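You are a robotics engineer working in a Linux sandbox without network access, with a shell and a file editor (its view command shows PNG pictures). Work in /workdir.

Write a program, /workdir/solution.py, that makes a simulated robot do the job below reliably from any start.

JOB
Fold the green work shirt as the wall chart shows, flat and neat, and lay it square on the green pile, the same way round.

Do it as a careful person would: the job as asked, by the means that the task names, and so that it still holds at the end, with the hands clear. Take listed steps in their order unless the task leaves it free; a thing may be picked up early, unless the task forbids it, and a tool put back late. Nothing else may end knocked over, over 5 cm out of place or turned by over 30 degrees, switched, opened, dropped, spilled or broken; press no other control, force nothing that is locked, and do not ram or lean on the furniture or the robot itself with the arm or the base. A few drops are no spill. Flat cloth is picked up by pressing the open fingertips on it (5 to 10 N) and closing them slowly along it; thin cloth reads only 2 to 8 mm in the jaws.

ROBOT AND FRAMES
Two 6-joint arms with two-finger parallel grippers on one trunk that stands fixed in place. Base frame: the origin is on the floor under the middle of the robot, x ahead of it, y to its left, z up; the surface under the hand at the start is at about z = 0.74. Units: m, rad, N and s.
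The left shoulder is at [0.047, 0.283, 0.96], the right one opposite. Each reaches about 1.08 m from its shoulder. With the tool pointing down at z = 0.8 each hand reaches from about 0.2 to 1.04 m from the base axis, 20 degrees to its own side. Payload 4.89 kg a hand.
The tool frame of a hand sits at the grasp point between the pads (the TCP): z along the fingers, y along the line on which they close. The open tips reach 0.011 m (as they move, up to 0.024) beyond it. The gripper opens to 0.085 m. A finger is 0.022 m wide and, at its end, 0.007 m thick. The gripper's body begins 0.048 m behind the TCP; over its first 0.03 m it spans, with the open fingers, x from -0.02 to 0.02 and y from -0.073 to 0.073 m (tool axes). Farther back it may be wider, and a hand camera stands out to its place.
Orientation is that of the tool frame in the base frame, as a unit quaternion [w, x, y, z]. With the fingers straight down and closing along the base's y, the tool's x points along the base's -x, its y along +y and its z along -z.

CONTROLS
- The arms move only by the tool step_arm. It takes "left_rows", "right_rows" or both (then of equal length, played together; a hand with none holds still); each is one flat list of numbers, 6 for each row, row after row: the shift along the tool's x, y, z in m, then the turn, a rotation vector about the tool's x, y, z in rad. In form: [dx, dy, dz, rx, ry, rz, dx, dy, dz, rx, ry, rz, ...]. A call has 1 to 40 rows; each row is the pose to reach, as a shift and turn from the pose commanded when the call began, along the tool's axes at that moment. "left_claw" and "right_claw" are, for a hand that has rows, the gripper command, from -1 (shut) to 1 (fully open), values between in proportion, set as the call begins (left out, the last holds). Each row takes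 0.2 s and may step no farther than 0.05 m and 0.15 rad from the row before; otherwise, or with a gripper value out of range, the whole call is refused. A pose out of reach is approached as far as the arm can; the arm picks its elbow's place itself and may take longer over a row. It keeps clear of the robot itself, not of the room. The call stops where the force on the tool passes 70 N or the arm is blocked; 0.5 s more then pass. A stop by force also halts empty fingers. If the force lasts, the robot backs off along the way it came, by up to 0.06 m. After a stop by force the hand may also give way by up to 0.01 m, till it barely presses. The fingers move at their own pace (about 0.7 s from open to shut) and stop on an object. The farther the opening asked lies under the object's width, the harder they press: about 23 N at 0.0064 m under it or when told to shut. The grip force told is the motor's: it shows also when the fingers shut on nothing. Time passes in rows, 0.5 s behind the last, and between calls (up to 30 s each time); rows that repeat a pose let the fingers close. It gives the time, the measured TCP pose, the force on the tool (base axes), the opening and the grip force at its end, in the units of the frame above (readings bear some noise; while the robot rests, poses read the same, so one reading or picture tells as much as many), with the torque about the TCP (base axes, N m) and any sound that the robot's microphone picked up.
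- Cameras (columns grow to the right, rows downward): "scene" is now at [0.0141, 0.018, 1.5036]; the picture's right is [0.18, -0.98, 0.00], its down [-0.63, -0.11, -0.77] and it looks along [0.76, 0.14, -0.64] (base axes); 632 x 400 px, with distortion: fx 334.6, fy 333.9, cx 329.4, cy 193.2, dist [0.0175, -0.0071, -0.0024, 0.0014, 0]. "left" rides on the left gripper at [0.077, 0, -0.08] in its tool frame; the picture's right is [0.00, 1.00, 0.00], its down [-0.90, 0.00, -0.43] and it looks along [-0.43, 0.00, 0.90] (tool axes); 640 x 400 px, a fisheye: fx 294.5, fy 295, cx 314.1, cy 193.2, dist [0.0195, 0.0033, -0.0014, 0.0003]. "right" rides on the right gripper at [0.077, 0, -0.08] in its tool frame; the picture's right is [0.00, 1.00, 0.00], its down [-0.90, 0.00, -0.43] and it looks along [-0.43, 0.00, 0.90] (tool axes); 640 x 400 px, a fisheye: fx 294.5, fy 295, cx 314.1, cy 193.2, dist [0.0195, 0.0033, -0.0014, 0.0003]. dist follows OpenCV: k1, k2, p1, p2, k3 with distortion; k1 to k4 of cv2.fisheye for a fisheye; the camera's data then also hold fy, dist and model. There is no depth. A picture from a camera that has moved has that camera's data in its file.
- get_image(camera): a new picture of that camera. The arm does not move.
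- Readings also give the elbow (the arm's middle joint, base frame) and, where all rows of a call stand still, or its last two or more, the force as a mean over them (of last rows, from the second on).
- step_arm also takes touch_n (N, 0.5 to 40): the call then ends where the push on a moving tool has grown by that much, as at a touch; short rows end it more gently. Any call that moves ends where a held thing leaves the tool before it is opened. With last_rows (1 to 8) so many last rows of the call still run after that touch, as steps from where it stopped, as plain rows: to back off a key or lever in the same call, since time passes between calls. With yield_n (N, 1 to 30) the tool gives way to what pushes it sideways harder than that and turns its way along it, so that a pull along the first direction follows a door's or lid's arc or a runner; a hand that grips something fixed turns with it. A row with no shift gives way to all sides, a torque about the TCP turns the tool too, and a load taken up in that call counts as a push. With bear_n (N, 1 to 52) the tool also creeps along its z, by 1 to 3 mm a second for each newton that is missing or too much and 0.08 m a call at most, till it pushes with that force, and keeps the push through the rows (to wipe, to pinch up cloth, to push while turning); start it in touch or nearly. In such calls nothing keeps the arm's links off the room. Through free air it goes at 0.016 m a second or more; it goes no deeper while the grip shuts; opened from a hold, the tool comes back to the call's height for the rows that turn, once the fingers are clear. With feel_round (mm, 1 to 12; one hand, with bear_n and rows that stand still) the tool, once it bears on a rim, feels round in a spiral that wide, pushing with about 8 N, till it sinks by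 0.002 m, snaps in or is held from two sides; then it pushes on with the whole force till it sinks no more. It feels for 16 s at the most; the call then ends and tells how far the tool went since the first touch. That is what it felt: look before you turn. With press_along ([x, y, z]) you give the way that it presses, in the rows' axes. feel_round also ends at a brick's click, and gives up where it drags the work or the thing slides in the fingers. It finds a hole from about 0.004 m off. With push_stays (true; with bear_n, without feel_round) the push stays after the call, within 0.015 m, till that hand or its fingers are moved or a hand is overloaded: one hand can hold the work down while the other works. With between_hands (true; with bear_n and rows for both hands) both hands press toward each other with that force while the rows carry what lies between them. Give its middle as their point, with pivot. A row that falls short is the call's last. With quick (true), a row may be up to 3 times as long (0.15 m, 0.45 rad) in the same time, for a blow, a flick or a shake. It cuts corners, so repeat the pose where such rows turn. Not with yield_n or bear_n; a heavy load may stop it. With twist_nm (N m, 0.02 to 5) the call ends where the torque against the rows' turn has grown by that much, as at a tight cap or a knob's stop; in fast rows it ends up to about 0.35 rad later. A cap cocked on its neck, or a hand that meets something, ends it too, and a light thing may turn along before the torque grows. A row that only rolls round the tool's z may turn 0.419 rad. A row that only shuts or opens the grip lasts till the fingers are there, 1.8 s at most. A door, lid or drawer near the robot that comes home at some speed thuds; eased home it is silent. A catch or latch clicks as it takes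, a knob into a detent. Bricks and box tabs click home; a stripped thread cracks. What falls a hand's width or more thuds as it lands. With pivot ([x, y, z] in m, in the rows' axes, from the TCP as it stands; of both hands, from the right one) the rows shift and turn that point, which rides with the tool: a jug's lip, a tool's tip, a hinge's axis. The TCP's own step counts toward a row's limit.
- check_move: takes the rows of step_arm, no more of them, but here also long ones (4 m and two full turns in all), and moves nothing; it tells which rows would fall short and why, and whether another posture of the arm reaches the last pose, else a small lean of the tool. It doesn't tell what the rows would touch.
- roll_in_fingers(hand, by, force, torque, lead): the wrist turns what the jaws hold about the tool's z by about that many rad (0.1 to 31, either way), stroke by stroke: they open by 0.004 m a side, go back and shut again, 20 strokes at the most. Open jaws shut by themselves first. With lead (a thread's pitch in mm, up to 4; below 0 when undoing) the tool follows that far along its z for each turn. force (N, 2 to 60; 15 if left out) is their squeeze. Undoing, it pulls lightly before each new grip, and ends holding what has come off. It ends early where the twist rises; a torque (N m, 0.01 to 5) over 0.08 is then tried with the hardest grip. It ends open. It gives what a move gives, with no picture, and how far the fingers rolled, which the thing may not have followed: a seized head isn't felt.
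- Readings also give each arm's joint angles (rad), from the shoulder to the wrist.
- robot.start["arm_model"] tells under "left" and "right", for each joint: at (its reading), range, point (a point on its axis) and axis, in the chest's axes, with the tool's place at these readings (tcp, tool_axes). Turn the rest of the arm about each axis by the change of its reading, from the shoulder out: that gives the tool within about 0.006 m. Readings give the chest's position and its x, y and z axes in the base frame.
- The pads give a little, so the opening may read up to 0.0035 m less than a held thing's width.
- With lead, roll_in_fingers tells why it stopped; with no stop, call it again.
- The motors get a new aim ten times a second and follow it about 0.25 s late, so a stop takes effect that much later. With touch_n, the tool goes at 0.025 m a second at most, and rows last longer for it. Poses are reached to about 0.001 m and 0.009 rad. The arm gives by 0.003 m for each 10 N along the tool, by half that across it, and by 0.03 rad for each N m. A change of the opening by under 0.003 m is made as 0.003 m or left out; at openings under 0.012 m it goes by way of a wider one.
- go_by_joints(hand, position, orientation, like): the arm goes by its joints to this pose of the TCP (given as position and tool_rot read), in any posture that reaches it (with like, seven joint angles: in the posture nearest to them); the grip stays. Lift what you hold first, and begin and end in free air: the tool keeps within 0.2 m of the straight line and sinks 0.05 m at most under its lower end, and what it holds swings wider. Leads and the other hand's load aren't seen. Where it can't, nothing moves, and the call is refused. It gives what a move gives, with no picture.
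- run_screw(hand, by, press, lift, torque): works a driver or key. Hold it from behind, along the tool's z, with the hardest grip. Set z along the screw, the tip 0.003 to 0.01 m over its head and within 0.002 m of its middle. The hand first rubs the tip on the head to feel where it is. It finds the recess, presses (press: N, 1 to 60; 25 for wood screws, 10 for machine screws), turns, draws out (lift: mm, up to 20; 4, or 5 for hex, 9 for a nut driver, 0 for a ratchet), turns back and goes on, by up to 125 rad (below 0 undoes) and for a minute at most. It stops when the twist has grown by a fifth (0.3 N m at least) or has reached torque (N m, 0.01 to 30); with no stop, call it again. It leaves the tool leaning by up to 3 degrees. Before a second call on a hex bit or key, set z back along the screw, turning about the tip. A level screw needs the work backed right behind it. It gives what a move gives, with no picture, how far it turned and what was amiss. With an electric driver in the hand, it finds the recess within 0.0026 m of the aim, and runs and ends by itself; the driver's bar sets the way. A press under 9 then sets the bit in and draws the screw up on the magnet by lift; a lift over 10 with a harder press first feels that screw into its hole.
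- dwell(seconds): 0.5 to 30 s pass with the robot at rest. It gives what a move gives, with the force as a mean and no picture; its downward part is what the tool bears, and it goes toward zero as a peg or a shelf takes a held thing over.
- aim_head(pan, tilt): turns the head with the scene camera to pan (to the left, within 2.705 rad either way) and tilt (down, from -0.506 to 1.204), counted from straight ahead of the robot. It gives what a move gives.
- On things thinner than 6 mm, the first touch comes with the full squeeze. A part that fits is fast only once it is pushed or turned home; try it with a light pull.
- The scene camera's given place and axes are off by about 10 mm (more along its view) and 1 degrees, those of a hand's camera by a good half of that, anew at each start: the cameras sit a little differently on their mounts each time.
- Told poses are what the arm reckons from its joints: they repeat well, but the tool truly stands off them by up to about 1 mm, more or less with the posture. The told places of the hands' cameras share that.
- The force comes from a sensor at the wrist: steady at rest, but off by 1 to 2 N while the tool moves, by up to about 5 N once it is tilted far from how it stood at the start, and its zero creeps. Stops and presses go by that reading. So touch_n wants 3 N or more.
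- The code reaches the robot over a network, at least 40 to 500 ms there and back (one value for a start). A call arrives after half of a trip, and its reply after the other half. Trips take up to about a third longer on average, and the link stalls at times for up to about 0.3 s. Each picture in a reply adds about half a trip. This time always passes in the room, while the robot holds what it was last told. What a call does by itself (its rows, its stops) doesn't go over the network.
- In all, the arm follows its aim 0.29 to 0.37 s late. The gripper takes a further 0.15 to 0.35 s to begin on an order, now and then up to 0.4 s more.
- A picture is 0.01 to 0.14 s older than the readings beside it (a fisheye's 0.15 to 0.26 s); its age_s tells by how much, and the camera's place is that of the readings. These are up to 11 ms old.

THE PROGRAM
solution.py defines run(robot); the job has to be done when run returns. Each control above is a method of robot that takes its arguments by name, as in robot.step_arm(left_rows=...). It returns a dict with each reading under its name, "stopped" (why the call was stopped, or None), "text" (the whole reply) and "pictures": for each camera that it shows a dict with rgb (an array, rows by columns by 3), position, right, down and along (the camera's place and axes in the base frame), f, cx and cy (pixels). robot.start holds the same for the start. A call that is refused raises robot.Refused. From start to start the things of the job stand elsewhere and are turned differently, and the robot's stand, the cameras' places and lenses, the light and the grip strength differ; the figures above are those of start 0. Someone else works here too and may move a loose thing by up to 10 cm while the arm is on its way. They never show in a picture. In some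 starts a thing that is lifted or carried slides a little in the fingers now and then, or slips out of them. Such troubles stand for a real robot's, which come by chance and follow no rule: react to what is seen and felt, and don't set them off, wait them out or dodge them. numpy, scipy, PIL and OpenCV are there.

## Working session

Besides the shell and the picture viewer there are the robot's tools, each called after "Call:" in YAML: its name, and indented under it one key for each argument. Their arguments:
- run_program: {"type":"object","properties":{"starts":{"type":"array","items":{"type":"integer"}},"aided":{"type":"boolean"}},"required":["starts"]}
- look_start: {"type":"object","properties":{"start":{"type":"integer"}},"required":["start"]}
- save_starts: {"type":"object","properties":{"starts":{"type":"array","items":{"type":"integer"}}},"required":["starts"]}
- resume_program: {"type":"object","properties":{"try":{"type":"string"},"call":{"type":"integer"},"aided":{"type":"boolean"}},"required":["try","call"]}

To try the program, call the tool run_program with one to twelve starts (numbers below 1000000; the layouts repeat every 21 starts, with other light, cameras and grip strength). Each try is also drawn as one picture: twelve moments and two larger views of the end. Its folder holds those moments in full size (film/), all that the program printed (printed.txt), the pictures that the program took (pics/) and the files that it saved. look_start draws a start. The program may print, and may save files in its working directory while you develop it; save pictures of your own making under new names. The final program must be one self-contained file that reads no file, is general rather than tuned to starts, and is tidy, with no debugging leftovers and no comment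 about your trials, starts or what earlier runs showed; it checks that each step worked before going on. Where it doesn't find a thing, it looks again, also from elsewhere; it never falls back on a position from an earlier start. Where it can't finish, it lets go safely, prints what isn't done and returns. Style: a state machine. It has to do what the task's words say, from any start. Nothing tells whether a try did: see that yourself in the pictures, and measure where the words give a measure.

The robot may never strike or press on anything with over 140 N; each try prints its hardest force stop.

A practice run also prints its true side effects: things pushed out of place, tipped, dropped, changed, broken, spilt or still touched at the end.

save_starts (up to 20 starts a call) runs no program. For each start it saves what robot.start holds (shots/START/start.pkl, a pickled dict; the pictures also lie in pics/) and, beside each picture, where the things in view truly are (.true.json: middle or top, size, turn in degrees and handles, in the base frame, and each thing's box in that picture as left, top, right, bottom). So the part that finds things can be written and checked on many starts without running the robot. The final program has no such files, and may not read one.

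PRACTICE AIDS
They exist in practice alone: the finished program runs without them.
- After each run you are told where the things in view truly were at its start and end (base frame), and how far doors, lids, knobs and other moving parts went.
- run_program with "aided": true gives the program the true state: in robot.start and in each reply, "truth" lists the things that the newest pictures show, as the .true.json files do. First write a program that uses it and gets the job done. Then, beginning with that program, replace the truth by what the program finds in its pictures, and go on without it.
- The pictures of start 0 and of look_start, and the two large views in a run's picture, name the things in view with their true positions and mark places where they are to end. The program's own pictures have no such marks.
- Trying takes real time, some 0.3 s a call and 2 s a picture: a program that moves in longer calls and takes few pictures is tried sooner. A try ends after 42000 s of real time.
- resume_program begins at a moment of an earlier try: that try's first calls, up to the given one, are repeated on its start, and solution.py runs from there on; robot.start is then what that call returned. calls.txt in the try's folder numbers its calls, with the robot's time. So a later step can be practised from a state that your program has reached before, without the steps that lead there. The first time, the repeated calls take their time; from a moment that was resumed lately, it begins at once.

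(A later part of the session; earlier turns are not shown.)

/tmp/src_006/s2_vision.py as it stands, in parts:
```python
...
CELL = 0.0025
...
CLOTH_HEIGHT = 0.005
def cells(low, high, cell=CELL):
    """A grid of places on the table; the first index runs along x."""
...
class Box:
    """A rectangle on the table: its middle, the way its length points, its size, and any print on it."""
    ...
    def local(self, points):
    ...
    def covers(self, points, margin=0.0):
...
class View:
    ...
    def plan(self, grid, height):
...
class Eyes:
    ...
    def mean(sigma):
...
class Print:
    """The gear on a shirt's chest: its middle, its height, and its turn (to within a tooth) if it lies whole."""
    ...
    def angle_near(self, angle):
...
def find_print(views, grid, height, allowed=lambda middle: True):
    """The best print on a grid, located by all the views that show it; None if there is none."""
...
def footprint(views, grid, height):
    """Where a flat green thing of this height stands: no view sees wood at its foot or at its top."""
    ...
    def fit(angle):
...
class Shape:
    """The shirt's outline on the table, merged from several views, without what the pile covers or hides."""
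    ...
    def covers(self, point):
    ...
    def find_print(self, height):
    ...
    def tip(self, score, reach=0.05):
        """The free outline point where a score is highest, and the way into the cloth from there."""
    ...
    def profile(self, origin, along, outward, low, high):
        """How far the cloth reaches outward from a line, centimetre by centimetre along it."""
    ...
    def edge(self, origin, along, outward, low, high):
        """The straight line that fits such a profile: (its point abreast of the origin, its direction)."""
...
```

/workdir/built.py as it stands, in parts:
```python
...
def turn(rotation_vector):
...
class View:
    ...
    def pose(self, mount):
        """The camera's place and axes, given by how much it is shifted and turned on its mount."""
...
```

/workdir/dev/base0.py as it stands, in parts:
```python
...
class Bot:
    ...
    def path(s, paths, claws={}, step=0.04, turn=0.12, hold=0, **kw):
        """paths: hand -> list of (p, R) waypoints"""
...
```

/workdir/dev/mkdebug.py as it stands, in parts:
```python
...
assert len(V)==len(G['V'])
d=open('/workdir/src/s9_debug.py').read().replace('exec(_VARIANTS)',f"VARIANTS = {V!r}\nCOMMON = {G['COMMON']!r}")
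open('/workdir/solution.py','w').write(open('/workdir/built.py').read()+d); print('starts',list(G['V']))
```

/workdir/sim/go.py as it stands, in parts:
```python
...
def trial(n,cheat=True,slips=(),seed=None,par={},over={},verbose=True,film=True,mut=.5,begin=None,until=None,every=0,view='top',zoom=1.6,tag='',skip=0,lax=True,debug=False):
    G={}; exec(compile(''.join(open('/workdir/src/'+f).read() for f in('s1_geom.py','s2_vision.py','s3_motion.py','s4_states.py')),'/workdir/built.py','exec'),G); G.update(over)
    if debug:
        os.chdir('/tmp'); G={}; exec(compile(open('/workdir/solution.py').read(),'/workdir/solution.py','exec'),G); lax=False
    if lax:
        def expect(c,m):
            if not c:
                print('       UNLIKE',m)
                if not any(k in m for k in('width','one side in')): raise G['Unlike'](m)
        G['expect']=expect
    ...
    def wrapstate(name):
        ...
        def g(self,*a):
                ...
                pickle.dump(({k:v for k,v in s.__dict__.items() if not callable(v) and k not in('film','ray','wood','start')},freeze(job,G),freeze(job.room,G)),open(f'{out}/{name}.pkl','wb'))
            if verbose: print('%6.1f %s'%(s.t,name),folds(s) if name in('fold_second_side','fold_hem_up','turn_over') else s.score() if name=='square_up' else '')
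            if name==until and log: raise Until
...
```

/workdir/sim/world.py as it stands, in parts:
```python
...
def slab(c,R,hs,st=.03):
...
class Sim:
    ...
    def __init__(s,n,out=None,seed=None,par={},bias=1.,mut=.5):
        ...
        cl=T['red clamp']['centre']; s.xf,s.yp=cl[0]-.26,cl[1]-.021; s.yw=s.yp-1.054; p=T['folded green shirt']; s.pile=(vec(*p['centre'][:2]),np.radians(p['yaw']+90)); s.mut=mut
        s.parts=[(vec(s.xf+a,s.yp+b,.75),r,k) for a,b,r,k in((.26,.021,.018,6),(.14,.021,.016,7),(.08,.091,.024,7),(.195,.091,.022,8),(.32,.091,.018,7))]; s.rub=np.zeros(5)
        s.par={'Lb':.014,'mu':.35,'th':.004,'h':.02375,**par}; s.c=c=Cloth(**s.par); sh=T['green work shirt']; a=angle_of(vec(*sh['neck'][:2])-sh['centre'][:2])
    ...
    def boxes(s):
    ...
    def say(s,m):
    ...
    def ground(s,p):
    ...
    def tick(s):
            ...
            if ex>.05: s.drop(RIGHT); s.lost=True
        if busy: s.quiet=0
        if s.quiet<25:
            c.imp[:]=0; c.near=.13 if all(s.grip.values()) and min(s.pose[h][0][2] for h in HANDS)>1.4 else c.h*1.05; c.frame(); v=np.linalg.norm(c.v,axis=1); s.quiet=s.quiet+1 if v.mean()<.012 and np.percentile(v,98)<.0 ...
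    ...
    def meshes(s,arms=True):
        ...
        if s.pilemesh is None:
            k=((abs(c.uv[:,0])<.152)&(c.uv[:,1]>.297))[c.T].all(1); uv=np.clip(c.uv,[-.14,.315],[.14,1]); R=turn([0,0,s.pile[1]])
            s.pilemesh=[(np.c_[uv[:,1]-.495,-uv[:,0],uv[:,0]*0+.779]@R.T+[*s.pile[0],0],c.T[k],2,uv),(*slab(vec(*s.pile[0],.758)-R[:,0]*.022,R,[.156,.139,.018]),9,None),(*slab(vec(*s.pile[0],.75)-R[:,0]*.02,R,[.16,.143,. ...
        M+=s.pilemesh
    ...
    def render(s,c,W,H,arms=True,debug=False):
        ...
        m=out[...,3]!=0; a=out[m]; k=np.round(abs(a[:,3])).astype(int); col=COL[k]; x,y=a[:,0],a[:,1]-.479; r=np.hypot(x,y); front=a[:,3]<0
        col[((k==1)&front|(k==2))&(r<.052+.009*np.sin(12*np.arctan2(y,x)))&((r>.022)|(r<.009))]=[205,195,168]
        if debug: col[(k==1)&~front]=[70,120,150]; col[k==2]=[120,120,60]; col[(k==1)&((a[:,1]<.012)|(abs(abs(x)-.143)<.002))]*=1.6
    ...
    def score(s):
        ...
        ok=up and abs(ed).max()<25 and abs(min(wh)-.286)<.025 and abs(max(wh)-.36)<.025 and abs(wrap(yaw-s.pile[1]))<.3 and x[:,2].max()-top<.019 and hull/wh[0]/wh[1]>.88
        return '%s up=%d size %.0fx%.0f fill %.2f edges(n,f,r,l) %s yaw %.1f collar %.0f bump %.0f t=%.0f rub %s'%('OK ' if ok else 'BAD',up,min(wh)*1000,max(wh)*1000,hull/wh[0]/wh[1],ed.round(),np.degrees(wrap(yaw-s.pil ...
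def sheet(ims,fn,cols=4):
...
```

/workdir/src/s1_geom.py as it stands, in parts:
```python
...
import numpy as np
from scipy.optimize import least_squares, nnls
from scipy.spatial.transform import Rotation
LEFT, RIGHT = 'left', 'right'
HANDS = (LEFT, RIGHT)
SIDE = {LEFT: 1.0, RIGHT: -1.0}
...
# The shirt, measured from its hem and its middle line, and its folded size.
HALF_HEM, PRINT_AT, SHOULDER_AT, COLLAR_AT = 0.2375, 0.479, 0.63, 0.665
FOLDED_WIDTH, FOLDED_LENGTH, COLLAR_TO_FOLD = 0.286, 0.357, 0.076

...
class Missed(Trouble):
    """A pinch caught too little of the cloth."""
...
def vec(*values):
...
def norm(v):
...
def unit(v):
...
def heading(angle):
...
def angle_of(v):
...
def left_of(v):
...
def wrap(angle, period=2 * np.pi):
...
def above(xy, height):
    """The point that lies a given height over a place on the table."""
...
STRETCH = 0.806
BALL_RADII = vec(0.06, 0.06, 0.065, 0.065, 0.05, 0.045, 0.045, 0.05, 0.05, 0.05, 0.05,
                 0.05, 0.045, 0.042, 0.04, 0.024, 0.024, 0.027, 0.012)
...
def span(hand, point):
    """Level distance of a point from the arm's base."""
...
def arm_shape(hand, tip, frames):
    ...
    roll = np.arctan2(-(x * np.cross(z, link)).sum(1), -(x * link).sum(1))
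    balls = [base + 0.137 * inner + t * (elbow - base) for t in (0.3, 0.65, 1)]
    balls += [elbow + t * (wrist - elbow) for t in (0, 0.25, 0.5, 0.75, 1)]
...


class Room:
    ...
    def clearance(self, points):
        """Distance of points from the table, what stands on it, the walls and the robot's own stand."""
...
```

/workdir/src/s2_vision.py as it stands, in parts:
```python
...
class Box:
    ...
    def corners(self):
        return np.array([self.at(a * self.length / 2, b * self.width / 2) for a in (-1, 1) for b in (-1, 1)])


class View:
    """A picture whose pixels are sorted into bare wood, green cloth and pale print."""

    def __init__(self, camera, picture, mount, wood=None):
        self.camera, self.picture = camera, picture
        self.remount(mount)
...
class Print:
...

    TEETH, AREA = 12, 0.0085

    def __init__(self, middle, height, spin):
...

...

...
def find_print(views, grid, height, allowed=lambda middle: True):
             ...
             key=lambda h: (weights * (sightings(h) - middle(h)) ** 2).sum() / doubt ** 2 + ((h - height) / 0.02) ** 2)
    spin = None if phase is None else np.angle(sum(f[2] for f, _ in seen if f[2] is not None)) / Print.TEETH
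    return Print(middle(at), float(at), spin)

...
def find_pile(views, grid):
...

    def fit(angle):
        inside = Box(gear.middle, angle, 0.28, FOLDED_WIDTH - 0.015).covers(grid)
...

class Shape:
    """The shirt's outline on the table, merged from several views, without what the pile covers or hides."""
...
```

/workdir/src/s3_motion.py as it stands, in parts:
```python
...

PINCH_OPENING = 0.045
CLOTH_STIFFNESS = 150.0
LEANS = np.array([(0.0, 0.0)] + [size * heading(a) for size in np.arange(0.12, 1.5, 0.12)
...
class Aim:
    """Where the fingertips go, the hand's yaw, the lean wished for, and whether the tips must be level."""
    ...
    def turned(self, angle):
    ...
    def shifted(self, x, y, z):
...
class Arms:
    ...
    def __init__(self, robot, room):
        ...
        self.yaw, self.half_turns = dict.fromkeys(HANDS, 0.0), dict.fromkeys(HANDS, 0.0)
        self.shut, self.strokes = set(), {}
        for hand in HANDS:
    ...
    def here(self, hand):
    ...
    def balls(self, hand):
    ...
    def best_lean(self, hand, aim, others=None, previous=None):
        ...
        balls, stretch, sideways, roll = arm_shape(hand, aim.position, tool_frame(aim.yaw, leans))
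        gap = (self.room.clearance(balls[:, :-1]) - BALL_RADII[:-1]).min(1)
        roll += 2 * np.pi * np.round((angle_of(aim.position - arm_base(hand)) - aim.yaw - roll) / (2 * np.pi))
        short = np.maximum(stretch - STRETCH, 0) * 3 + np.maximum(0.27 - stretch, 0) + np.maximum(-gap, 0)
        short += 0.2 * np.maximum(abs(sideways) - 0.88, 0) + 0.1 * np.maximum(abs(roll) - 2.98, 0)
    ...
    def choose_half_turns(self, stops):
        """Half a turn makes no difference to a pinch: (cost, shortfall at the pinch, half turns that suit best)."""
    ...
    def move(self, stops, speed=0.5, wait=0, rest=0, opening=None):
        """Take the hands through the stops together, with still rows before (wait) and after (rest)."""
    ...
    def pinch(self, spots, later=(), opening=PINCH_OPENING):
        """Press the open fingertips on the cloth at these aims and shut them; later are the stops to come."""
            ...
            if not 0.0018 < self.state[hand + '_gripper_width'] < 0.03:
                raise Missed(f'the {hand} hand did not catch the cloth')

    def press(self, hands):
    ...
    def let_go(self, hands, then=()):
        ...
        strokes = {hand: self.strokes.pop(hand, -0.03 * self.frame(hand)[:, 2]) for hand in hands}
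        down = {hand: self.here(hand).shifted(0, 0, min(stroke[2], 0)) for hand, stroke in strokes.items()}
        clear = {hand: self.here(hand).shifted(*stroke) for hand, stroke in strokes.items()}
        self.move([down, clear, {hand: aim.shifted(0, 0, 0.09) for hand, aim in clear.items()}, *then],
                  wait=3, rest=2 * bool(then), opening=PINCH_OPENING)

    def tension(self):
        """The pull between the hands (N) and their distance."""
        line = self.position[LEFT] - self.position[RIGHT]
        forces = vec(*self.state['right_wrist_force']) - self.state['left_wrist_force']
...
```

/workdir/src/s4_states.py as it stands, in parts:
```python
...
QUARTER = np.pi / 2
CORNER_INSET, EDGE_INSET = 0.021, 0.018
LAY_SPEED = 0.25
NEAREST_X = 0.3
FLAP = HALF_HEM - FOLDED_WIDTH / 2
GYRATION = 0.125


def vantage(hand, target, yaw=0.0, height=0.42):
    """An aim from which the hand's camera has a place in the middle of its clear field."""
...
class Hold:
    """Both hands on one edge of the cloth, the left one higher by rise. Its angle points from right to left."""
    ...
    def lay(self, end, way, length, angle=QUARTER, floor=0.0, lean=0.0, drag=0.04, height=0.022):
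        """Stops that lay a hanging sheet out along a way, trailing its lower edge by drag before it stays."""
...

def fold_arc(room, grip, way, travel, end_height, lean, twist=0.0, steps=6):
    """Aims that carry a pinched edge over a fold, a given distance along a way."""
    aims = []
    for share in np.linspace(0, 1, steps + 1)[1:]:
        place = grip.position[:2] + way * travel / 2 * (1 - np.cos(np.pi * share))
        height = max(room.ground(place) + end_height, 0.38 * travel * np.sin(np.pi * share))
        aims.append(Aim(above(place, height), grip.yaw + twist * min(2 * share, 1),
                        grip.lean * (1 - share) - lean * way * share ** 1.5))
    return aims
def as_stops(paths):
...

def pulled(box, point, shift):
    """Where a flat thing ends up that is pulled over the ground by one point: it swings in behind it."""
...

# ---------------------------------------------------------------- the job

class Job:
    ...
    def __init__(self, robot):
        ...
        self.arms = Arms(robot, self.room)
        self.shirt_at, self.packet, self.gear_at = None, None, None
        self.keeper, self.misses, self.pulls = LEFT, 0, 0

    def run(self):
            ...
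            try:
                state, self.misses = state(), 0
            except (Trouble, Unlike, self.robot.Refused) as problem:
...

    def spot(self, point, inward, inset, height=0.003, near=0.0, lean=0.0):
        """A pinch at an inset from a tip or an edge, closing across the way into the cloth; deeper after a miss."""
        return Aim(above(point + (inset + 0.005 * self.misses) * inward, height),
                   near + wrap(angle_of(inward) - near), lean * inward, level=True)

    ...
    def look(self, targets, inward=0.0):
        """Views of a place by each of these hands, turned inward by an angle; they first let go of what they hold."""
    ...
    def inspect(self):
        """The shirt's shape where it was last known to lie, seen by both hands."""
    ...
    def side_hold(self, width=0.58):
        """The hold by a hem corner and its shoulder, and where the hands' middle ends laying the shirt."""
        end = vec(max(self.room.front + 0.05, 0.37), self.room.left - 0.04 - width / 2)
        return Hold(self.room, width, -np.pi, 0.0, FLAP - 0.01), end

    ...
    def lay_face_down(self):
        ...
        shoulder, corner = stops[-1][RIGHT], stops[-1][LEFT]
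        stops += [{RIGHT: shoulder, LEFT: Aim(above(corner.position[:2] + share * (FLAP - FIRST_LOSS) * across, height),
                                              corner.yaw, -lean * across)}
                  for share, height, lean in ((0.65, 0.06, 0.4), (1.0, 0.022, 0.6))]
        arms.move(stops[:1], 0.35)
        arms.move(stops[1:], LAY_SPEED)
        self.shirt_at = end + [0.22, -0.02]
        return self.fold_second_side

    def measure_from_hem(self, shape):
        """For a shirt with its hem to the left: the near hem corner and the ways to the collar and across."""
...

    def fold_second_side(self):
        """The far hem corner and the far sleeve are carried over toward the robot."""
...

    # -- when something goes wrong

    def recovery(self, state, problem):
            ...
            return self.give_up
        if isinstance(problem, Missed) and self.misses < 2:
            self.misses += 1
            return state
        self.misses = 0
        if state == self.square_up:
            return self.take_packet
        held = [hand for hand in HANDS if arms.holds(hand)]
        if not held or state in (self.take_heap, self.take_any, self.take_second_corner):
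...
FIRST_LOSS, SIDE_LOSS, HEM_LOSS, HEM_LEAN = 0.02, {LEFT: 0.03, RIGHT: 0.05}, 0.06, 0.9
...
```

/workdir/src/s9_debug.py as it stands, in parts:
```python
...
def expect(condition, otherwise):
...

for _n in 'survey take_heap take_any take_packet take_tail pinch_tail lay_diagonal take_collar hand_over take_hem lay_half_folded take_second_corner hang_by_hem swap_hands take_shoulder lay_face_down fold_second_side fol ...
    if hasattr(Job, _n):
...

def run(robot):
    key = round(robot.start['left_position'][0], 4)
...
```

View /workdir/pics/a.png

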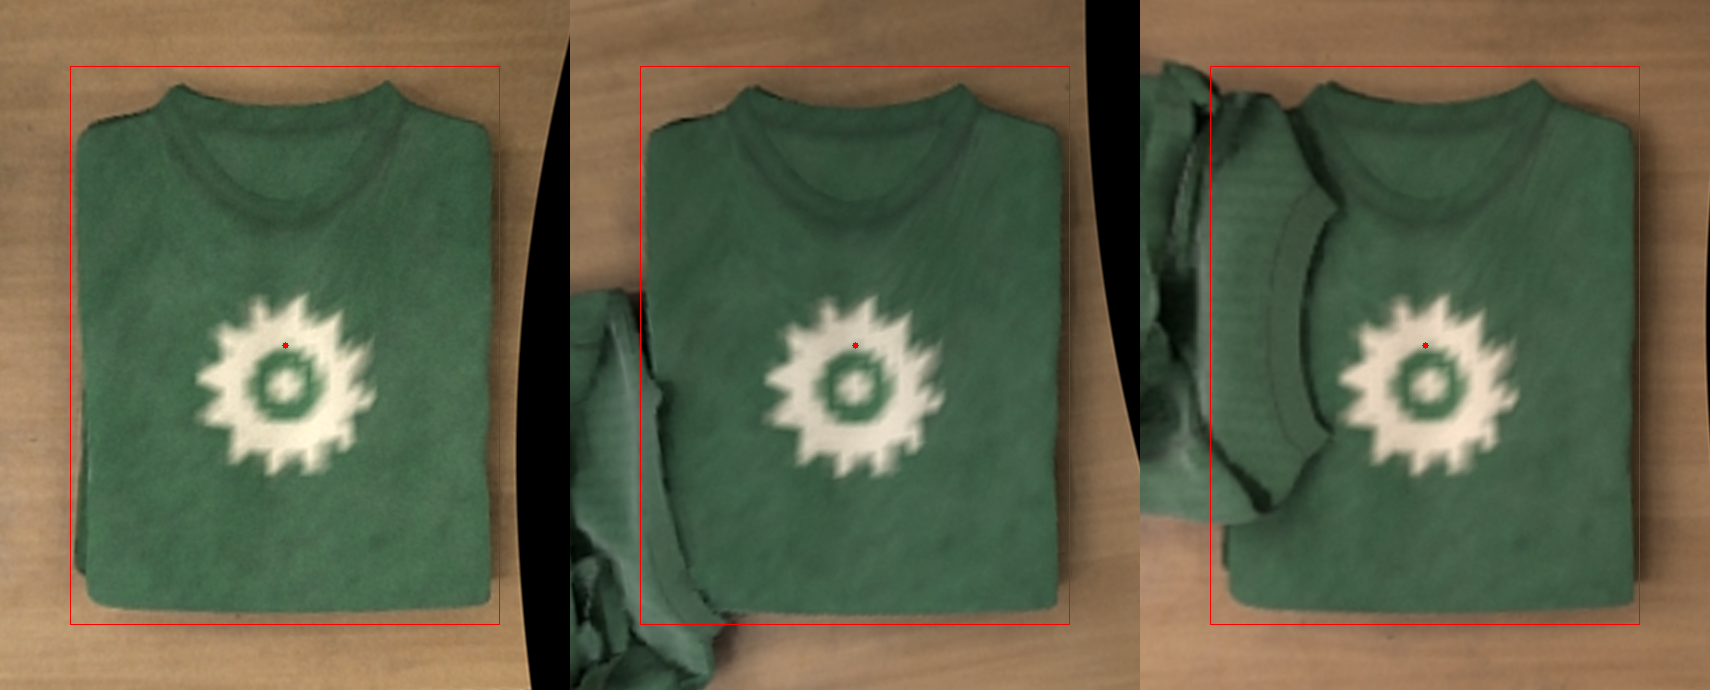

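```bash
cd /workdir && cp -r src /tmp/src_007 && cp -r src dev/src_007 && python - <<'EOF'
import re
def sub(fn,a,b,cnt=1):
    s=open(fn).read(); assert s.count(a)>=1,(fn,a); assert cnt!=1 or s.count(a)==1,(fn,a,s.count(a)); open(fn,'w').write(s.replace(a,b))
def between(fn,a,b,new):
    s=open(fn).read(); i=s.index(a); j=s.index(b,i); open(fn,'w').write(s[:i]+new+s[j:])
g,v,m,t=['src/'+f for f in('s1_geom.py','s2_vision.py','s3_motion.py','s4_states.py')]
sub(g,"from scipy.optimize import least_squares, nnls","from scipy.optimize import least_squares")
sub(g,"HALF_HEM, PRINT_AT, SHOULDER_AT, COLLAR_AT = 0.2375, 0.479, 0.63, 0.665\nFOLDED_WIDTH, FOLDED_LENGTH, COLLAR_TO_FOLD = 0.286, 0.357, 0.076",
 "PRINT_AT, COLLAR_AT = 0.479, 0.665\nFOLDED_WIDTH, FOLDED_LENGTH, COLLAR_TO_FOLD = 0.286, 0.36, 0.08")
sub(g,"BALL_RADII = vec(0.06, 0.06, 0.065,","BALL_RADII = vec(0.075, 0.075, 0.06, 0.06, 0.065,")
sub(g,"    balls = [base + 0.137 * inner + t * (elbow - base) for t in (0.3, 0.65, 1)]","    balls = [base + 0 * inner] + [base + 0.137 * inner + t * (elbow - base) for t in (0, 0.3, 0.65, 1)]")
sub(m,"gap = (self.room.clearance(balls[:, :-1]) - BALL_RADII[:-1]).min(1)","gap = (self.room.clearance(balls[:, 2:-1]) - BALL_RADII[2:-1]).min(1)")
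sub(m,"np.maximum(0.27 - stretch, 0)","np.maximum(0.19 - stretch, 0)")
sub(m,"self.shut, self.strokes = set(), {}","self.shut, self.strokes, self.misses = set(), {}, 0")
sub(m,"""                raise Missed(f'the {hand} hand did not catch the cloth')
""","""                self.misses += 1
                raise Missed(f'the {hand} hand did not catch the cloth')
        self.misses = 0
""")
between(m,"        down = {hand: self.here(hand).shifted(0, 0, min(","    def tension","""        clear = {hand: self.here(hand).shifted(*stroke) for hand, stroke in strokes.items()}
        line = self.place(LEFT) - self.place(RIGHT)
        apart = unit(line) * np.clip(0.16 - norm(line) / 2, 0.0, 0.08)
        self.move([clear, {hand: aim.shifted(*(SIDE[hand] * apart), 0.09) for hand, aim in clear.items()}, *then],
                  wait=3, rest=2 * bool(then), opening=PINCH_OPENING)

""")
# vision
sub(v,"""        return np.array([self.at(a * self.length / 2, b * self.width / 2) for a in (-1, 1) for b in (-1, 1)])
""","""        return np.array([self.at(a * self.length / 2, b * self.width / 2) for a in (-1, 1) for b in (-1, 1)])

    def following(self, gear):
        \"\"\"This box, moved as its print has moved.\"\"\"
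        angle = self.angle + gear.angle_near(self.gear.spin) - self.gear.spin
        middle = Box(gear.middle, angle, 0.0, 0.0).at(*-self.local(self.gear.middle))
        return Box(middle, angle, self.length, self.width, gear)
""")
sub(v,"    TEETH, AREA = 12, 0.0085\n","    TEETH, FIRST_TOOTH, AREA = 12, -0.166, 0.0085\n")
sub(v,"    spin = None if phase is None else np.angle(sum(f[2] for f, _ in seen if f[2] is not None)) / Print.TEETH\n",
"    phases = [f[2] for f, _ in seen if f[2] is not None]\n    spin = None if phase is None else np.angle(sum(phases)) / Print.TEETH - Print.FIRST_TOOTH\n")
between(v,"    def fit(angle):","class Shape:","""    def fit(box):
        return stands[box.covers(grid, -0.015)].mean() - stands[box.covers(grid, 0.05) & ~box.covers(grid, 0.02)].mean()
    pile = max((Box(gear.middle + 0.027 * heading(angle), angle, FOLDED_LENGTH, FOLDED_WIDTH, gear)
                for angle in map(gear.angle_near, (-0.52, 0.0, 0.52))), key=fit)
    return pile if fit(pile) > 0.6 else None


""")
# states
sub(t,"FLAP = HALF_HEM - FOLDED_WIDTH / 2\nGYRATION = 0.125\n","")
between(t,"def pulled(box","# ---------------------------------------------------------------- the job","")
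sub(t,"""        self.shirt_at, self.packet, self.gear_at = None, None, None
        self.keeper, self.misses, self.pulls = LEFT, 0, 0
""","""        self.shirt_at, self.packet, self.pile_home = None, None, None
        self.keeper, self.slides = LEFT, 0
""")
sub(t,"state, self.misses = state(), 0","state = state()")
sub(t,"0.005 * self.misses","0.005 * self.arms.misses")
sub(t,"""        end = vec(max(self.room.front + 0.05, 0.37), self.room.left - 0.04 - width / 2)
        return Hold(self.room, width, -np.pi, 0.0, FLAP - 0.01), end""","""        end = vec(max(self.room.front + 0.06, 0.39), self.room.left - 0.04 - width / 2)
        return Hold(self.room, width, -np.pi, 0.0, FIRST_RISE), end""")
sub(t,"share * (FLAP - FIRST_LOSS) * across","share * (FIRST_RISE + 0.01) * across")
sub(t,"((0.65, 0.06, 0.4), (1.0, 0.022, 0.6))]","((0.65, 0.052, 0.4), (1.0, 0.022, 0.6))]")
sub(t,"""        self.shirt_at = end + [0.22, -0.02]
        return self.fold_second_side
""","""        self.shirt_at = end + [0.2, -0.02]
        return self.smooth_first_side
""")
between(t,"    def fold_second_side(self):","    # -- when something goes wrong",'''    def smooth_first_side(self):
        """The left hand moves from the corner to the fold. Lifted by the fold, side and sleeve fall smooth."""
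        arms, shoulder = self.arms, self.arms.place(RIGHT)
        shape = Shape(self.look({LEFT: self.shirt_at + [-0.05, 0.2]}, QUARTER), self.room)
        origin, up, across = self.measure_from_hem(shape)
        expect(0.3 < (shape.tip(lambda points: points @ (across - up))[0] - origin) @ across < 0.4,
               'the first side is not folded in')
        grip = self.spot(origin + 0.016 * up, across, 0.015).turned(-QUARTER)
        hem = grip.position[:2]
        end = vec(min(hem[0], shoulder[0]) - 0.02, (hem[1] + shoulder[1]) / 2)
        stops = Hold(self.room, norm(hem - shoulder), -np.pi, 0.0).lay(end, vec(-1.0, 0.0), 0.24, lean=0.5, drag=0.025)
        arms.pinch({LEFT: grip}, [stops[0], stops[-1]])
        arms.move([{hand: arms.here(hand).shifted(0.03, 0, 0.05) for hand in HANDS}, *stops], LAY_SPEED)
        arms.strokes = dict.fromkeys(HANDS, vec(-0.05, 0.0, 0.0))
        return self.fold_second_side

    def fold_second_side(self):
        """The far hem corner and the far sleeve are carried over toward the robot."""
        shape = self.inspect()
        origin, up, across = self.measure_from_hem(shape)
        corner = shape.tip(lambda points: points @ (across - up))[0]
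        sleeve = shape.tip(lambda points: points @ (across + 0.25 * up))
        expect(0.32 < (corner - origin) @ across < 0.4 and 0.41 < (sleeve[0] - origin) @ across < 0.56
               and not shape.find_print(CLOTH_HEIGHT), 'the shirt does not lie face down with one side in')
        grips = {LEFT: self.spot(corner + 0.014 * up, -across, 0.02, near=-np.pi).turned(QUARTER),
                 RIGHT: self.spot(*sleeve, 0.024, near=np.pi).turned(-QUARTER)}
        stops = as_stops({hand: fold_arc(self.room, grip, -across,
                                         2 * ((grip.position[:2] - origin) @ across - STRIP_WIDTH) - SIDE_LOSS[hand], 0.024, 0.6)
                          for hand, grip in grips.items()})
        self.arms.pinch(grips, stops[2::3])
        self.arms.move(stops, LAY_SPEED)
        self.arms.strokes = dict.fromkeys(HANDS, np.r_[-0.05 * across, 0.0])
        self.shirt_at = origin + up * COLLAR_AT / 2 + across * STRIP_WIDTH / 2
        return self.fold_hem_up

    def fold_hem_up(self):
        """Both hem corners are carried over to the shoulders."""
        arms, shape = self.arms, self.inspect()
        origin, up, across = self.measure_from_hem(shape)
        widths = shape.profile(origin, up, across, 0.03, 0.45)[:, 1]
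        expect(len(widths) >= 20 and np.percentile(abs(widths - STRIP_WIDTH), 90) < 0.035,
               'the sides are not folded to width')
        corners = [self.spot(shape.tip(lambda points: points @ (sign * across - up))[0], unit(up - sign * across), CORNER_INSET, 0.005)
                   for sign in (-1, 1)]
        hem_end = 2 * (COLLAR_AT - FOLDED_LENGTH)
        plans = []
        for grips in (dict(zip(HANDS, corners)), dict(zip(HANDS, corners[::-1]))):
            paths = {hand: fold_arc(self.room, grip, up, hem_end - 2 * (grip.position[:2] - origin) @ up - HEM_LOSS, 0.035, HEM_LEAN)
                     for hand, grip in grips.items()}
            drag = max(0.0, *(span(hand, path[-1].position) - 1.03 for hand, path in paths.items())) * 1.15
            if drag:
                paths = {hand: [grips[hand].shifted(*(-up * (drag + 0.02)), 0.07 + 0.55 * drag)]
                         + [aim.shifted(*(-up * drag), 0) for aim in path[1:]] for hand, path in paths.items()}
            stops = as_stops(paths)
            plans.append((arms.choose_half_turns([grips, *stops[2::3]])[0] + 5 * drag, grips, stops, drag))
        _, grips, stops, drag = min(plans, key=lambda plan: plan[0])
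        arms.pinch(grips, stops[2::3])
        arms.move([{hand: arms.here(hand).shifted(0, 0, 0.05) for hand in HANDS}, *stops], LAY_SPEED)
        self.shirt_at = origin + up * (COLLAR_AT - FOLDED_LENGTH / 2 - drag) + across * STRIP_WIDTH / 2
        return self.measure_packet

    def find_pile_again(self, views):
        """The pile may have been moved; keep the newer sight of it if it is a clear one."""
        pile = self.room.pile
        gear = find_print(views, cells(pile.middle - 0.22, pile.middle + 0.22), pile.gear.height)
        if gear and gear.spin is not None:
            self.room.pile = pile.following(gear)

    def measure_packet(self):
        """Find the packet by its folded edge, and see whether both hands can lay it on the pile."""
        room = self.room
        views = self.look({LEFT: self.shirt_at + [0.0, 0.12],
                           RIGHT: (self.shirt_at + [0.0, -0.25] + room.pile.middle) / 2}, QUARTER)
        self.find_pile_again(views)
        shape = Shape(views, room)
        corner = shape.tip(lambda points: points @ vec(-1.0, 1.0))[0]
        point, across = shape.edge(corner, vec(1.0, 0.0), vec(0.0, 1.0), 0.03, 0.24)
        up = -left_of(across)
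        sides = [shape.profile(point, up, sign * across, 0.02, 0.14)[:, 1] for sign in (-1, 1)]
        expect(min(len(side) for side in sides) >= 5, 'the packet is not in sight')
        near, far = -np.median(sides[0]), np.median(sides[1])
        expect(abs(far - near - STRIP_WIDTH) < 0.035, 'the packet is not of the right width')
        self.shirt_at = point + across * (near + far) / 2 + up * FOLDED_LENGTH / 2
        self.packet = Box(self.shirt_at, angle_of(up), FOLDED_LENGTH, far - near)
        if norm(self.shift_into_reach()) < 0.025:
            return self.turn_over
        return self.make_room if self.lack_of_room() > 0.025 else self.fetch_pile

    def shift_into_reach(self):
        """How far the pile must be slid, first sideways and then toward the robot, for the left hand to reach over it."""
        room, pile = self.room, self.room.pile
        place, steps = pile.at(pile.length / 2, pile.width / 2 - TURN_INSET), np.arange(0.0, 0.5, 0.005)
        corners, shift = pile.corners(), vec(0.0, 0.0)
        for way, most in ((pile.across, room.left - 0.385 - corners[:, 1].max()),
                          (-pile.along, pile.middle[0] - pile.length / 2 - max(room.front - 0.09, 0.35))):
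            if span(LEFT, place + shift) > 1.02:
                needed = next((step for step in steps if span(LEFT, place + shift + step * way) < 0.98), most)
                shift += max(min(needed, most), 0.0) * way
        return shift

    def lack_of_room(self):
        """How far the packet must go to the left to let the pile come into reach."""
        pile_edge = self.room.pile.corners()[:, 1].max() + self.shift_into_reach()[1]
        corners = self.packet.corners()[:, 1]
        return min(pile_edge + 0.04 - corners.min(), self.room.left - 0.035 - corners.max())

    def folded_edge(self, inset):
        """Pinches across the packet's folded edge, at an inset from its sides, and the hold that they make."""
        packet = self.packet
        grips = {hand: self.spot(packet.at(-packet.length / 2, -SIDE[hand] * (packet.width / 2 - inset)), packet.along,
                                 0.012, 0.01, near=-QUARTER).turned(SIDE[hand] * QUARTER) for hand in HANDS}
        return grips, Hold(self.room, packet.width - 2 * inset, -np.pi, -2 * np.pi)

    def make_room(self):
        """The packet is drawn to the left by its folded edge."""
        packet, (grips, hold) = self.packet, self.folded_edge(0.04)
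        start, lack = packet.at(0.012 - packet.length / 2, 0.0), self.lack_of_room()
        stops = [hold.at(start, 0.03, packet.angle + 3 * QUARTER),
                 hold.at(start + [0.0, lack - 0.015], 0.024, np.pi, (0.0, -0.5))]
        self.arms.pinch(grips, stops[1:])
        self.arms.move(stops, 0.2)
        self.arms.strokes = dict.fromkeys(HANDS, vec(0.0, 0.05, 0.004))
        self.shirt_at = packet.middle + [0.0, lack]
        return self.measure_packet

    def slide_pile(self, shift, lean):
        """The right hand's open fingers push the pile square to one side, as far as the shift goes that way."""
        arms, pile = self.arms, self.room.pile
        expect(self.slides < 8, 'the pile does not go where it is pushed')
        self.slides += 1
        way, size = max(((sign * way, size) for way, size in ((pile.along, pile.length), (pile.across, pile.width))
                         for sign in (-1, 1)), key=lambda side: side[0] @ shift)
        touch, travel = pile.middle - (size / 2 + 0.011) * way, float(way @ shift)

        def at(distance, height):
            return {RIGHT: Aim(above(touch + distance * way, height), angle_of(way), lean * way, level=True)}
        arms.move([{LEFT: vantage(LEFT, vec(0.55, 0.35), -QUARTER)}])
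        _, short, arms.half_turns = arms.choose_half_turns([at(-0.02, -0.002), at(travel, -0.002)])
        expect(short < 0.02, 'the side of the pile is out of reach')
        arms.move([at(0.0, 0.16), at(-0.02, 0.07), at(-0.02, -0.002)], 0.35, opening=FULL_OPENING)
        self.room.pile = pile.following(Print(pile.gear.middle + travel * way, pile.gear.height, pile.gear.spin))
        arms.move([at(distance, -0.002) for distance in np.linspace(0, travel, 2 + int(travel / 0.06))], 0.1)
        arms.move([at(travel - 0.02, 0.004), at(travel - 0.03, 0.16)], 0.25)

    def fetch_pile(self):
        if self.pile_home is None:
            self.pile_home = self.room.pile.middle
        self.slide_pile(self.shift_into_reach(), 0.0)
        return self.measure_packet

    def turn_over(self):
        """Lifted by its folded edge, the packet is laid on the pile chest up, collar first."""
        arms, pile, packet = self.arms, self.room.pile, self.packet
        grips, hold = self.folded_edge(TURN_INSET)
        hold.width += TURN_SLACK
        start, angle = packet.at(-packet.length / 2, 0.0), packet.angle + 3 * QUARTER
        down = hold.lay(pile.at(TURN_BEHIND - pile.length / 2, 0.0), -pile.along, FOLDED_LENGTH - 0.02, pile.angle + QUARTER,
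                        pile.gear.height, lean=0.5, drag=TURN_DRAG, height=0.026)
        over = start + 0.2 * packet.along
        lift = [hold.at(start + 0.04 * packet.along, 0.12, angle), hold.at(over, 0.44, angle),
                hold.at((over + pile.at(0.18, 0.0)) / 2, 0.45, (angle + pile.angle + QUARTER) / 2), down[0]]
        arms.pinch(grips, [lift[1], down[0], down[-1]])
        arms.move(lift, 0.3, rest=2)
        arms.move(down[1:], 0.2)
        arms.strokes = dict.fromkeys(HANDS, np.r_[-0.06 * pile.along, -0.003])
        self.packet = pile
        return self.check

    def look_at_pile(self):
        middle = self.room.pile.middle
        return self.look({LEFT: middle + [-0.05, 0.3], RIGHT: middle})

    def check(self):
        """The print must lie flat and in the middle on top of the pile, and no cloth may hang out."""
        pile, views = self.room.pile, self.look_at_pile()
        grid = cells(pile.middle - 0.3, pile.middle + 0.3)
        gear = find_print(views, grid, pile.gear.height + 0.02)
        expect(gear and gear.spin is not None, 'the chest does not lie flat on top')
        out = footprint(views, grid, gear.height) & ~pile.covers(grid, 0.025)
        expect(abs(pile.local(gear.middle) - [-0.011, 0.0]).max() < 0.035 and out.sum() * CELL ** 2 < 0.001,
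               'the shirt does not lie square on the pile')
        pile.gear = gear
        return self.return_pile

    def return_pile(self):
        """If the pile has been slid, it goes back to its place."""
        if self.pile_home is None or norm(self.pile_home - self.room.pile.middle) < 0.025:
            print('The shirt lies folded on the pile.')
            return None
        self.slide_pile(self.pile_home - self.room.pile.middle, 0.5)
        self.find_pile_again(self.look_at_pile())
        return self.return_pile

''')
between(t,"        if isinstance(problem, Missed) and self.misses < 2:","        held = [hand","""        if state in (self.make_room, self.fetch_pile, self.turn_over):
            state = self.measure_packet
        if isinstance(problem, Missed) and arms.misses <= 2 or not isinstance(problem, Unlike) and not arms.shut and state in (
                self.fold_second_side, self.fold_hem_up, self.measure_packet, self.check, self.return_pile):
            return state
        arms.misses = 0
        if state == self.return_pile:
            return self.give_up
        if state == self.check:
            return self.take_packet
""")
sub(m,"PINCH_OPENING = 0.045\n","PINCH_OPENING, FULL_OPENING = 0.045, 0.085\n")
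between(t,"TAB = (","def run(robot)","""TAB = (0.015, 0.008, -0.1, 0.036)
MOST_FAILURES, MOST_TIME = 6, 400
FIRST_RISE, STRIP_WIDTH, SIDE_LOSS, HEM_LOSS, HEM_LEAN = 0.055, 0.275, {LEFT: 0.035, RIGHT: 0.035}, 0.02, 0.5
TURN_INSET, TURN_SLACK, TURN_BEHIND, TURN_DRAG = 0.055, 0.0, 0.03, 0.005


""")
sub(t,"def fold_arc(room, grip, way, travel, end_height, lean, twist=0.0, steps=6):","def fold_arc(room, grip, way, travel, end_height, lean):")
sub(t,"np.linspace(0, 1, steps + 1)[1:]","np.linspace(0, 1, 7)[1:]")
sub(t,"""        aims.append(Aim(above(place, height), grip.yaw + twist * min(2 * share, 1),
                        grip.lean * (1 - share) - lean * way * share ** 1.5))""","""        aims.append(Aim(above(place, height), grip.yaw, -lean * way * share ** 1.5))""")
sub(t,"def spot(self, point, inward, inset, height=0.003, near=0.0, lean=0.0):","def spot(self, point, inward, inset, height=0.003, near=0.0):")
sub(t,"near + wrap(angle_of(inward) - near), lean * inward, level=True)","near + wrap(angle_of(inward) - near), level=True)")
old='lay_face_down fold_second_side fold_hem_up turn_over square_up check'
new='lay_face_down smooth_first_side fold_second_side fold_hem_up measure_packet make_room fetch_pile turn_over check return_pile'
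sub('src/s9_debug.py',old,new); sub('sim/go.py',old,new)
sub('sim/go.py',"('fold_second_side','fold_hem_up','turn_over') else s.score() if name=='square_up'","('smooth_first_side','fold_second_side','fold_hem_up','turn_over') else s.score() if name=='check'")
EOF
grep -n "b\[" sim/world.py | cut -c1-200
```

```text
108:                if (ua[1]-.4)*(ub[1]-.4)<0 and (ua[0]+(ub[0]-ua[0])*(.4-ua[1])/(ub[1]-ua[1]))/pit[0]>1: D=D+norm(ua-pit)+norm(ub-pit)-norm(ua-ub)
130:            if (b[:-1,2]-r[:-1]<[s.ground(q) for q in b[:-1]]).any(): s.say(f'{h} HITS table/pile')
131:            if (b[:,0]+r>s.xf+.8).any() or (b[:,1]-r<s.yw).any(): s.say(f'{h} HITS wall')
132:            if ((b[:,1]+r>s.yp+.18)&(b[:,0]+r>s.xf+.42)&(b[:,0]-r<s.xf+.62)&(b[:,2]-r<.96)).any(): s.say(f'{h} HITS sign')
133:            if ((b[:,0]-r<.17)&(b[:,2]-r<.8)).any(): s.say(f'{h} HITS platform')
141:            assert all(norm(turn_between(turn(a[3:]),turn(b[3:])))<=.15*m+1e-9 for a,b in zip(q,q[1:])),'turn'
156:            a=dict(s.cmd); b={h:(o[h][0]+o[h][1]@r[i,:3],o[h][1]@turn(r[i,3:])) for h,r in rows.items()}; rv={h:turn_between(a[h][1],b[h][1]) for h in rows}
157:            N=max(10,int(max(norm(b[h][0]-a[h][0]) for h in rows)/.0005)) if touch_n else 10
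159:                for h in rows: s.cmd[h]=(a[h][0]+(b[h][0]-a[h][0])*j/N,a[h][1]@turn(rv[h]*j/N))
188:            M+=[(*tube(b[i],b[j],r),k,None) for i,j,r,k in((0,2,.055,4),(2,3,.06,5),(3,7,.04,4),(7,9,.04,5),(9,10,.04,8),(10,12,.036,8))]+[(*slab(p-R[:,2]*.085,R,[.018,.04,.035],.02),3,None)]
198:            zb[k]=t[k]; im[k]=col
```

```bash
cd /workdir && python - <<'EOF'
def sub(fn,a,b):
    s=open(fn).read(); assert s.count(a)==1,(fn,a,s.count(a)); open(fn,'w').write(s.replace(a,b))
w='sim/world.py'
sub(w,"((0,2,.055,4),(2,3,.06,5),(3,7,.04,4),(7,9,.04,5),(9,10,.04,8),(10,12,.036,8))","((1,4,.055,4),(4,5,.06,5),(5,9,.04,4),(9,11,.04,5),(11,12,.04,8),(12,14,.036,8))")
sub(w,"np.sin(12*np.arctan2(y,x))","np.sin(12*(np.arctan2(y,x)-.166))")
sub(w,"uv=np.clip(c.uv,[-.14,.315],[.14,1])","uv=np.clip(c.uv,[-.14,.328],[.14,1])")
sub(w,"uv[:,1]-.495,","uv[:,1]-.506,")
sub(w,"(*slab(vec(*s.pile[0],.758)-R[:,0]*.022,R,[.156,.139,.018])","(*slab(vec(*s.pile[0],.758)-R[:,0]*.026,R,[.152,.139,.018])")
sub(w,"        if busy: s.quiet=0\n","""        p,R=s.pose[RIGHT]
        if s.wid[RIGHT]>.08 and p[2]<.775:
            Q=turn([0,0,s.pile[1]])[:2,:2]; d=((p+R[:,2]*.011)[:2]-s.pile[0])@Q; pen=vec(.197,.154)-abs(d)
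            if pen.min()>0:
                k=pen.argmin()
                if pen[k]>.006: s.say('finger lands on pile')
                sh=-np.sign(d[k])*pen[k]*Q[:,k]; on=(abs((c.x[:,:2]-s.pile[0])@Q)<[.2,.17]).all(1)&(c.x[:,2]>.765); c.x[on,:2]+=sh
                s.pile=(s.pile[0]+sh,s.pile[1]); s.boxes(); s.pilemesh=None; busy=True
        if busy: s.quiet=0
""")
sub(w,"        s.parts=[","        s.home=s.pile[0].copy()\n        s.parts=[")
sub(w,"t=%.0f rub %s'%(","t=%.0f rub %s home %s'%(")
sub(w,"s.t,s.rub.max().round(3))","s.t,s.rub.max().round(3),(s.pile[0]-getattr(s,'home',0)).round(3))")
sub(w,"if (b[:-1,2]-r[:-1]<[s.ground(q) for q in b[:-1]]).any()","if (b[2:-1,2]-r[2:-1]<[s.ground(q) for q in b[2:-1]]).any()")
EOF
cd sim && (timeout 550 python go.py "18,0" > /tmp/o1 2>&1 & timeout 550 python go.py "9,17" > /tmp/o2 2>&1; wait); cat /tmp/o1 /tmp/o2 | cut -c1-250
```

```text
   0.0 survey 
   8.2 take_heap 
  15.6 lay_half_folded 
       stretch 0.518 {'left': array([-0.226,  0.024]), 'right': array([0.   , 0.499])}
  25.2 take_second_corner 
  35.3 hang_by_hem 
       stretch 0.458 {'left': array([-0.238,  0.   ]), 'right': array([0.238, 0.   ])}
  48.5 take_shoulder 
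  58.6 lay_face_down 
       stretch 0.593 {'left': array([-0.238,  0.   ]), 'right': array([-0.142,  0.594])}
  72.1 smooth_first_side -166..238(404) -166..238(401) -142..238(378) -142..360(485) -142..238(333) len 588 top 88
       UNLIKE the first side is not folded in
smooth_first_side: the first side is not folded in
  76.2 take_tail 
  88.7 pinch_tail 
  97.2 take_tail 
 112.2 pinch_tail 
 119.6 take_tail 
 133.0 pinch_tail 
 140.6 take_tail 
 153.9 pinch_tail 
 161.3 take_tail 
 174.6 pinch_tail 
 182.0 take_tail 
 195.4 pinch_tail 
 202.8 take_tail 
 216.1 pinch_tail 
 223.7 take_tail 
 237.0 pinch_tail 
 244.6 take_tail 
 257.9 pinch_tail 
 265.3 take_tail 
 279.2 pinch_tail 
 287.0 take_tail 
 300.9 pinch_tail 
pinch_tail: the left hand did not catch the cloth
 308.2 pinch_tail 
 317.1 take_tail 
 331.0 pinch_tail 
 338.8 take_tail 
 352.1 pinch_tail 
 359.6 take_tail 
 373.5 pinch_tail 
 381.4 take_tail 
 394.7 pinch_tail 
Not done: the shirt does not lie folded and square on the pile.
room [-0.    -0.01   0.02   0.003  0.173] pile [-0.    -0.002] -0.058
18 pinch_tail BAD up=0 size 216x358 fill 0.79 edges(n,f,r,l) [ -11.   12. -388.  353.] yaw 154.5 collar 439 bump 70 t=418 rub 0.0 home [0. 0.] wall 74 []
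   0.0 survey 
   7.8 take_heap 
  16.6 lay_half_folded 
       stretch 0.517 {'left': array([-0.226,  0.024]), 'right': array([0.   , 0.499])}
  26.2 take_second_corner 
  36.3 hang_by_hem 
       stretch 0.458 {'left': array([-0.238,  0.   ]), 'right': array([0.238, 0.   ])}
  49.5 take_shoulder 
  59.6 lay_face_down 
       stretch 0.598 {'left': array([-0.238,  0.   ]), 'right': array([-0.142,  0.594])}
  73.8 smooth_first_side -166..238(404) -166..238(397) -142..238(380) -142..360(494) -142..238(345) len 663 top 61
       UNLIKE the first side is not folded in
smooth_first_side: the first side is not folded in
  77.9 take_tail 
  90.4 pinch_tail 
  97.6 lay_diagonal 
       stretch 0.642 {'left': array([0.172, 0.012]), 'right': array([-0.142,  0.594])}
 108.7 take_collar 
 118.9 lay_half_folded 
       stretch 0.494 {'left': array([0.172, 0.012]), 'right': array([0.333, 0.499])}
 128.0 take_second_corner 
 138.1 hang_by_hem 
       stretch 0.530 {'left': array([0.172, 0.012]), 'right': array([-0.336,  0.494])}
       UNLIKE the hands do not hold the two hem corners
hang_by_hem: the hands do not hold the two hem corners
 145.4 hand_over 
 157.0 take_any 
 169.3 take_tail 
 181.8 pinch_tail 
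 190.4 lay_diagonal 
       stretch 0.593 {'left': array([-0.334,  0.496]), 'right': array([0.317, 0.501])}
       UNLIKE the hands do not hold the right places
lay_diagonal: the hands do not hold the right places
 196.4 take_tail 
 208.5 pinch_tail 
 217.2 take_tail 
 230.2 pinch_tail 
 238.8 lay_diagonal 
       stretch 0.684 {'left': array([-0.222,  0.016]), 'right': array([0.328, 0.496])}
 250.7 take_collar 
 260.7 lay_half_folded 
       stretch 0.672 {'left': array([-0.222,  0.016]), 'right': array([0.328, 0.494])}
 272.4 take_second_corner 
 281.6 hang_by_hem 
       stretch 0.339 {'left': array([-0.222,  0.016]), 'right': array([-0.277,  0.443])}
       UNLIKE the hands do not hold the two hem corners
hang_by_hem: the hands do not hold the two hem corners
 285.7 hand_over 
 297.2 take_any 
 308.3 take_tail 
 320.8 pinch_tail 
 328.1 take_tail 
 341.9 pinch_tail 
 349.5 take_tail 
 363.4 pinch_tail 
 370.7 take_tail 
 384.1 pinch_tail 
 391.8 take_tail 
 405.7 pinch_tail 
Not done: the shirt does not lie folded and square on the pile.
room [-0.    -0.01   0.02   0.003  0.173] pile [-0.    -0.002] -0.062
0 pinch_tail BAD up=1 size 209x357 fill 0.78 edges(n,f,r,l) [ 126. -165. -347.  348.] yaw 20.4 collar 399 bump 63 t=430 rub 0.0 home [0. 0.] wall 60 ['overstretch 2 @284.8']
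   0.0 survey 
   8.2 take_heap 
take_heap: the cloth is out of reach
  11.3 take_any 
  20.2 take_tail 
  33.3 pinch_tail 
  42.0 take_tail 
  55.7 pinch_tail 
  63.5 take_tail 
  77.8 pinch_tail 
  85.0 take_tail 
  99.3 pinch_tail 
 107.0 take_tail 
 121.3 pinch_tail 
 128.8 take_tail 
 143.0 pinch_tail 
 150.4 take_tail 
 164.8 pinch_tail 
 172.1 take_tail 
 185.9 pinch_tail 
 193.3 take_tail 
 207.0 pinch_tail 
 214.8 take_tail 
 229.1 pinch_tail 
 236.8 take_tail 
 251.1 pinch_tail 
 258.8 take_tail 
 272.5 pinch_tail 
 280.3 take_tail 
 294.6 pinch_tail 
 302.4 take_tail 
 316.8 pinch_tail 
 324.6 take_tail 
 338.9 pinch_tail 
 346.5 take_tail 
 360.8 pinch_tail 
 368.5 take_tail 
 382.8 pinch_tail 
 390.6 take_tail 
 405.0 pinch_tail 
Not done: the shirt does not lie folded and square on the pile.
room [-0.    -0.01   0.02   0.003  0.178] pile [-0.001 -0.001] -0.064
9 pinch_tail BAD up=1 size 191x302 fill 0.72 edges(n,f,r,l) [  49. -113. -589.  523.] yaw -161.0 collar 577 bump 61 t=429 rub 0.0 home [0. 0.] wall 92 ['left REACH @25.5']
   0.0 survey 
   7.8 take_heap 
  16.6 lay_half_folded 
       stretch 0.517 {'left': array([-0.226,  0.024]), 'right': array([0.   , 0.499])}
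  26.2 take_second_corner 
  36.3 hang_by_hem 
       stretch 0.457 {'left': array([-0.238,  0.   ]), 'right': array([0.238, 0.   ])}
  49.9 take_shoulder 
  60.0 lay_face_down 
       stretch 0.599 {'left': array([-0.238,  0.   ]), 'right': array([-0.142,  0.594])}
  73.8 smooth_first_side -166..238(354) -142..238(339) -142..238(354) -142..360(483) -142..238(352) len 622 top 55
  86.4 fold_second_side -166..238(401) -142..238(379) -142..238(379) -142..360(492) -142..238(362) len 616 top 53
 101.3 fold_hem_up -142..143(270) -142..143(277) -142..143(281) -142..143(285) -142..143(271) len 597 top 46
 116.2 measure_packet 
 121.0 turn_over -142..143(254) -142..143(280) -142..143(284) -142..143(285) -142..143(271) len 301 top 71
 134.0 check BAD up=1 size 270x284 fill 0.90 edges(n,f,r,l) [ 14. -99.  -7.  10.] yaw 1.6 collar 1 bump 44 t=134 rub 0.0 home [0. 0.]
       UNLIKE the shirt does not lie square on the pile
check: the shirt does not lie square on the pile
 139.4 take_packet 
 149.6 take_tail 
 161.9 pinch_tail 
 169.2 take_tail 
 183.7 pinch_tail 
 191.6 take_tail 
 204.9 pinch_tail 
 212.6 take_tail 
 225.9 pinch_tail 
 233.2 take_tail 
 246.1 pinch_tail 
 253.5 take_tail 
 266.8 pinch_tail 
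 274.3 take_tail 
 287.7 pinch_tail 
 295.2 take_tail 
 308.5 pinch_tail 
 316.3 take_tail 
 329.6 pinch_tail 
 337.4 take_tail 
 350.7 pinch_tail 
 358.5 take_tail 
 371.8 pinch_tail 
 379.4 take_tail 
 392.8 pinch_tail 
Not done: the shirt does not lie folded and square on the pile.
room [-0.    -0.01   0.02  -0.     0.175] pile [ 0.    -0.001] -0.064
17 pinch_tail BAD up=0 size 191x358 fill 0.73 edges(n,f,r,l) [-129.  109. -478.  429.] yaw -67.1 collar 400 bump 93 t=416 rub 0.0 home [0. 0.] wall 56 []
```

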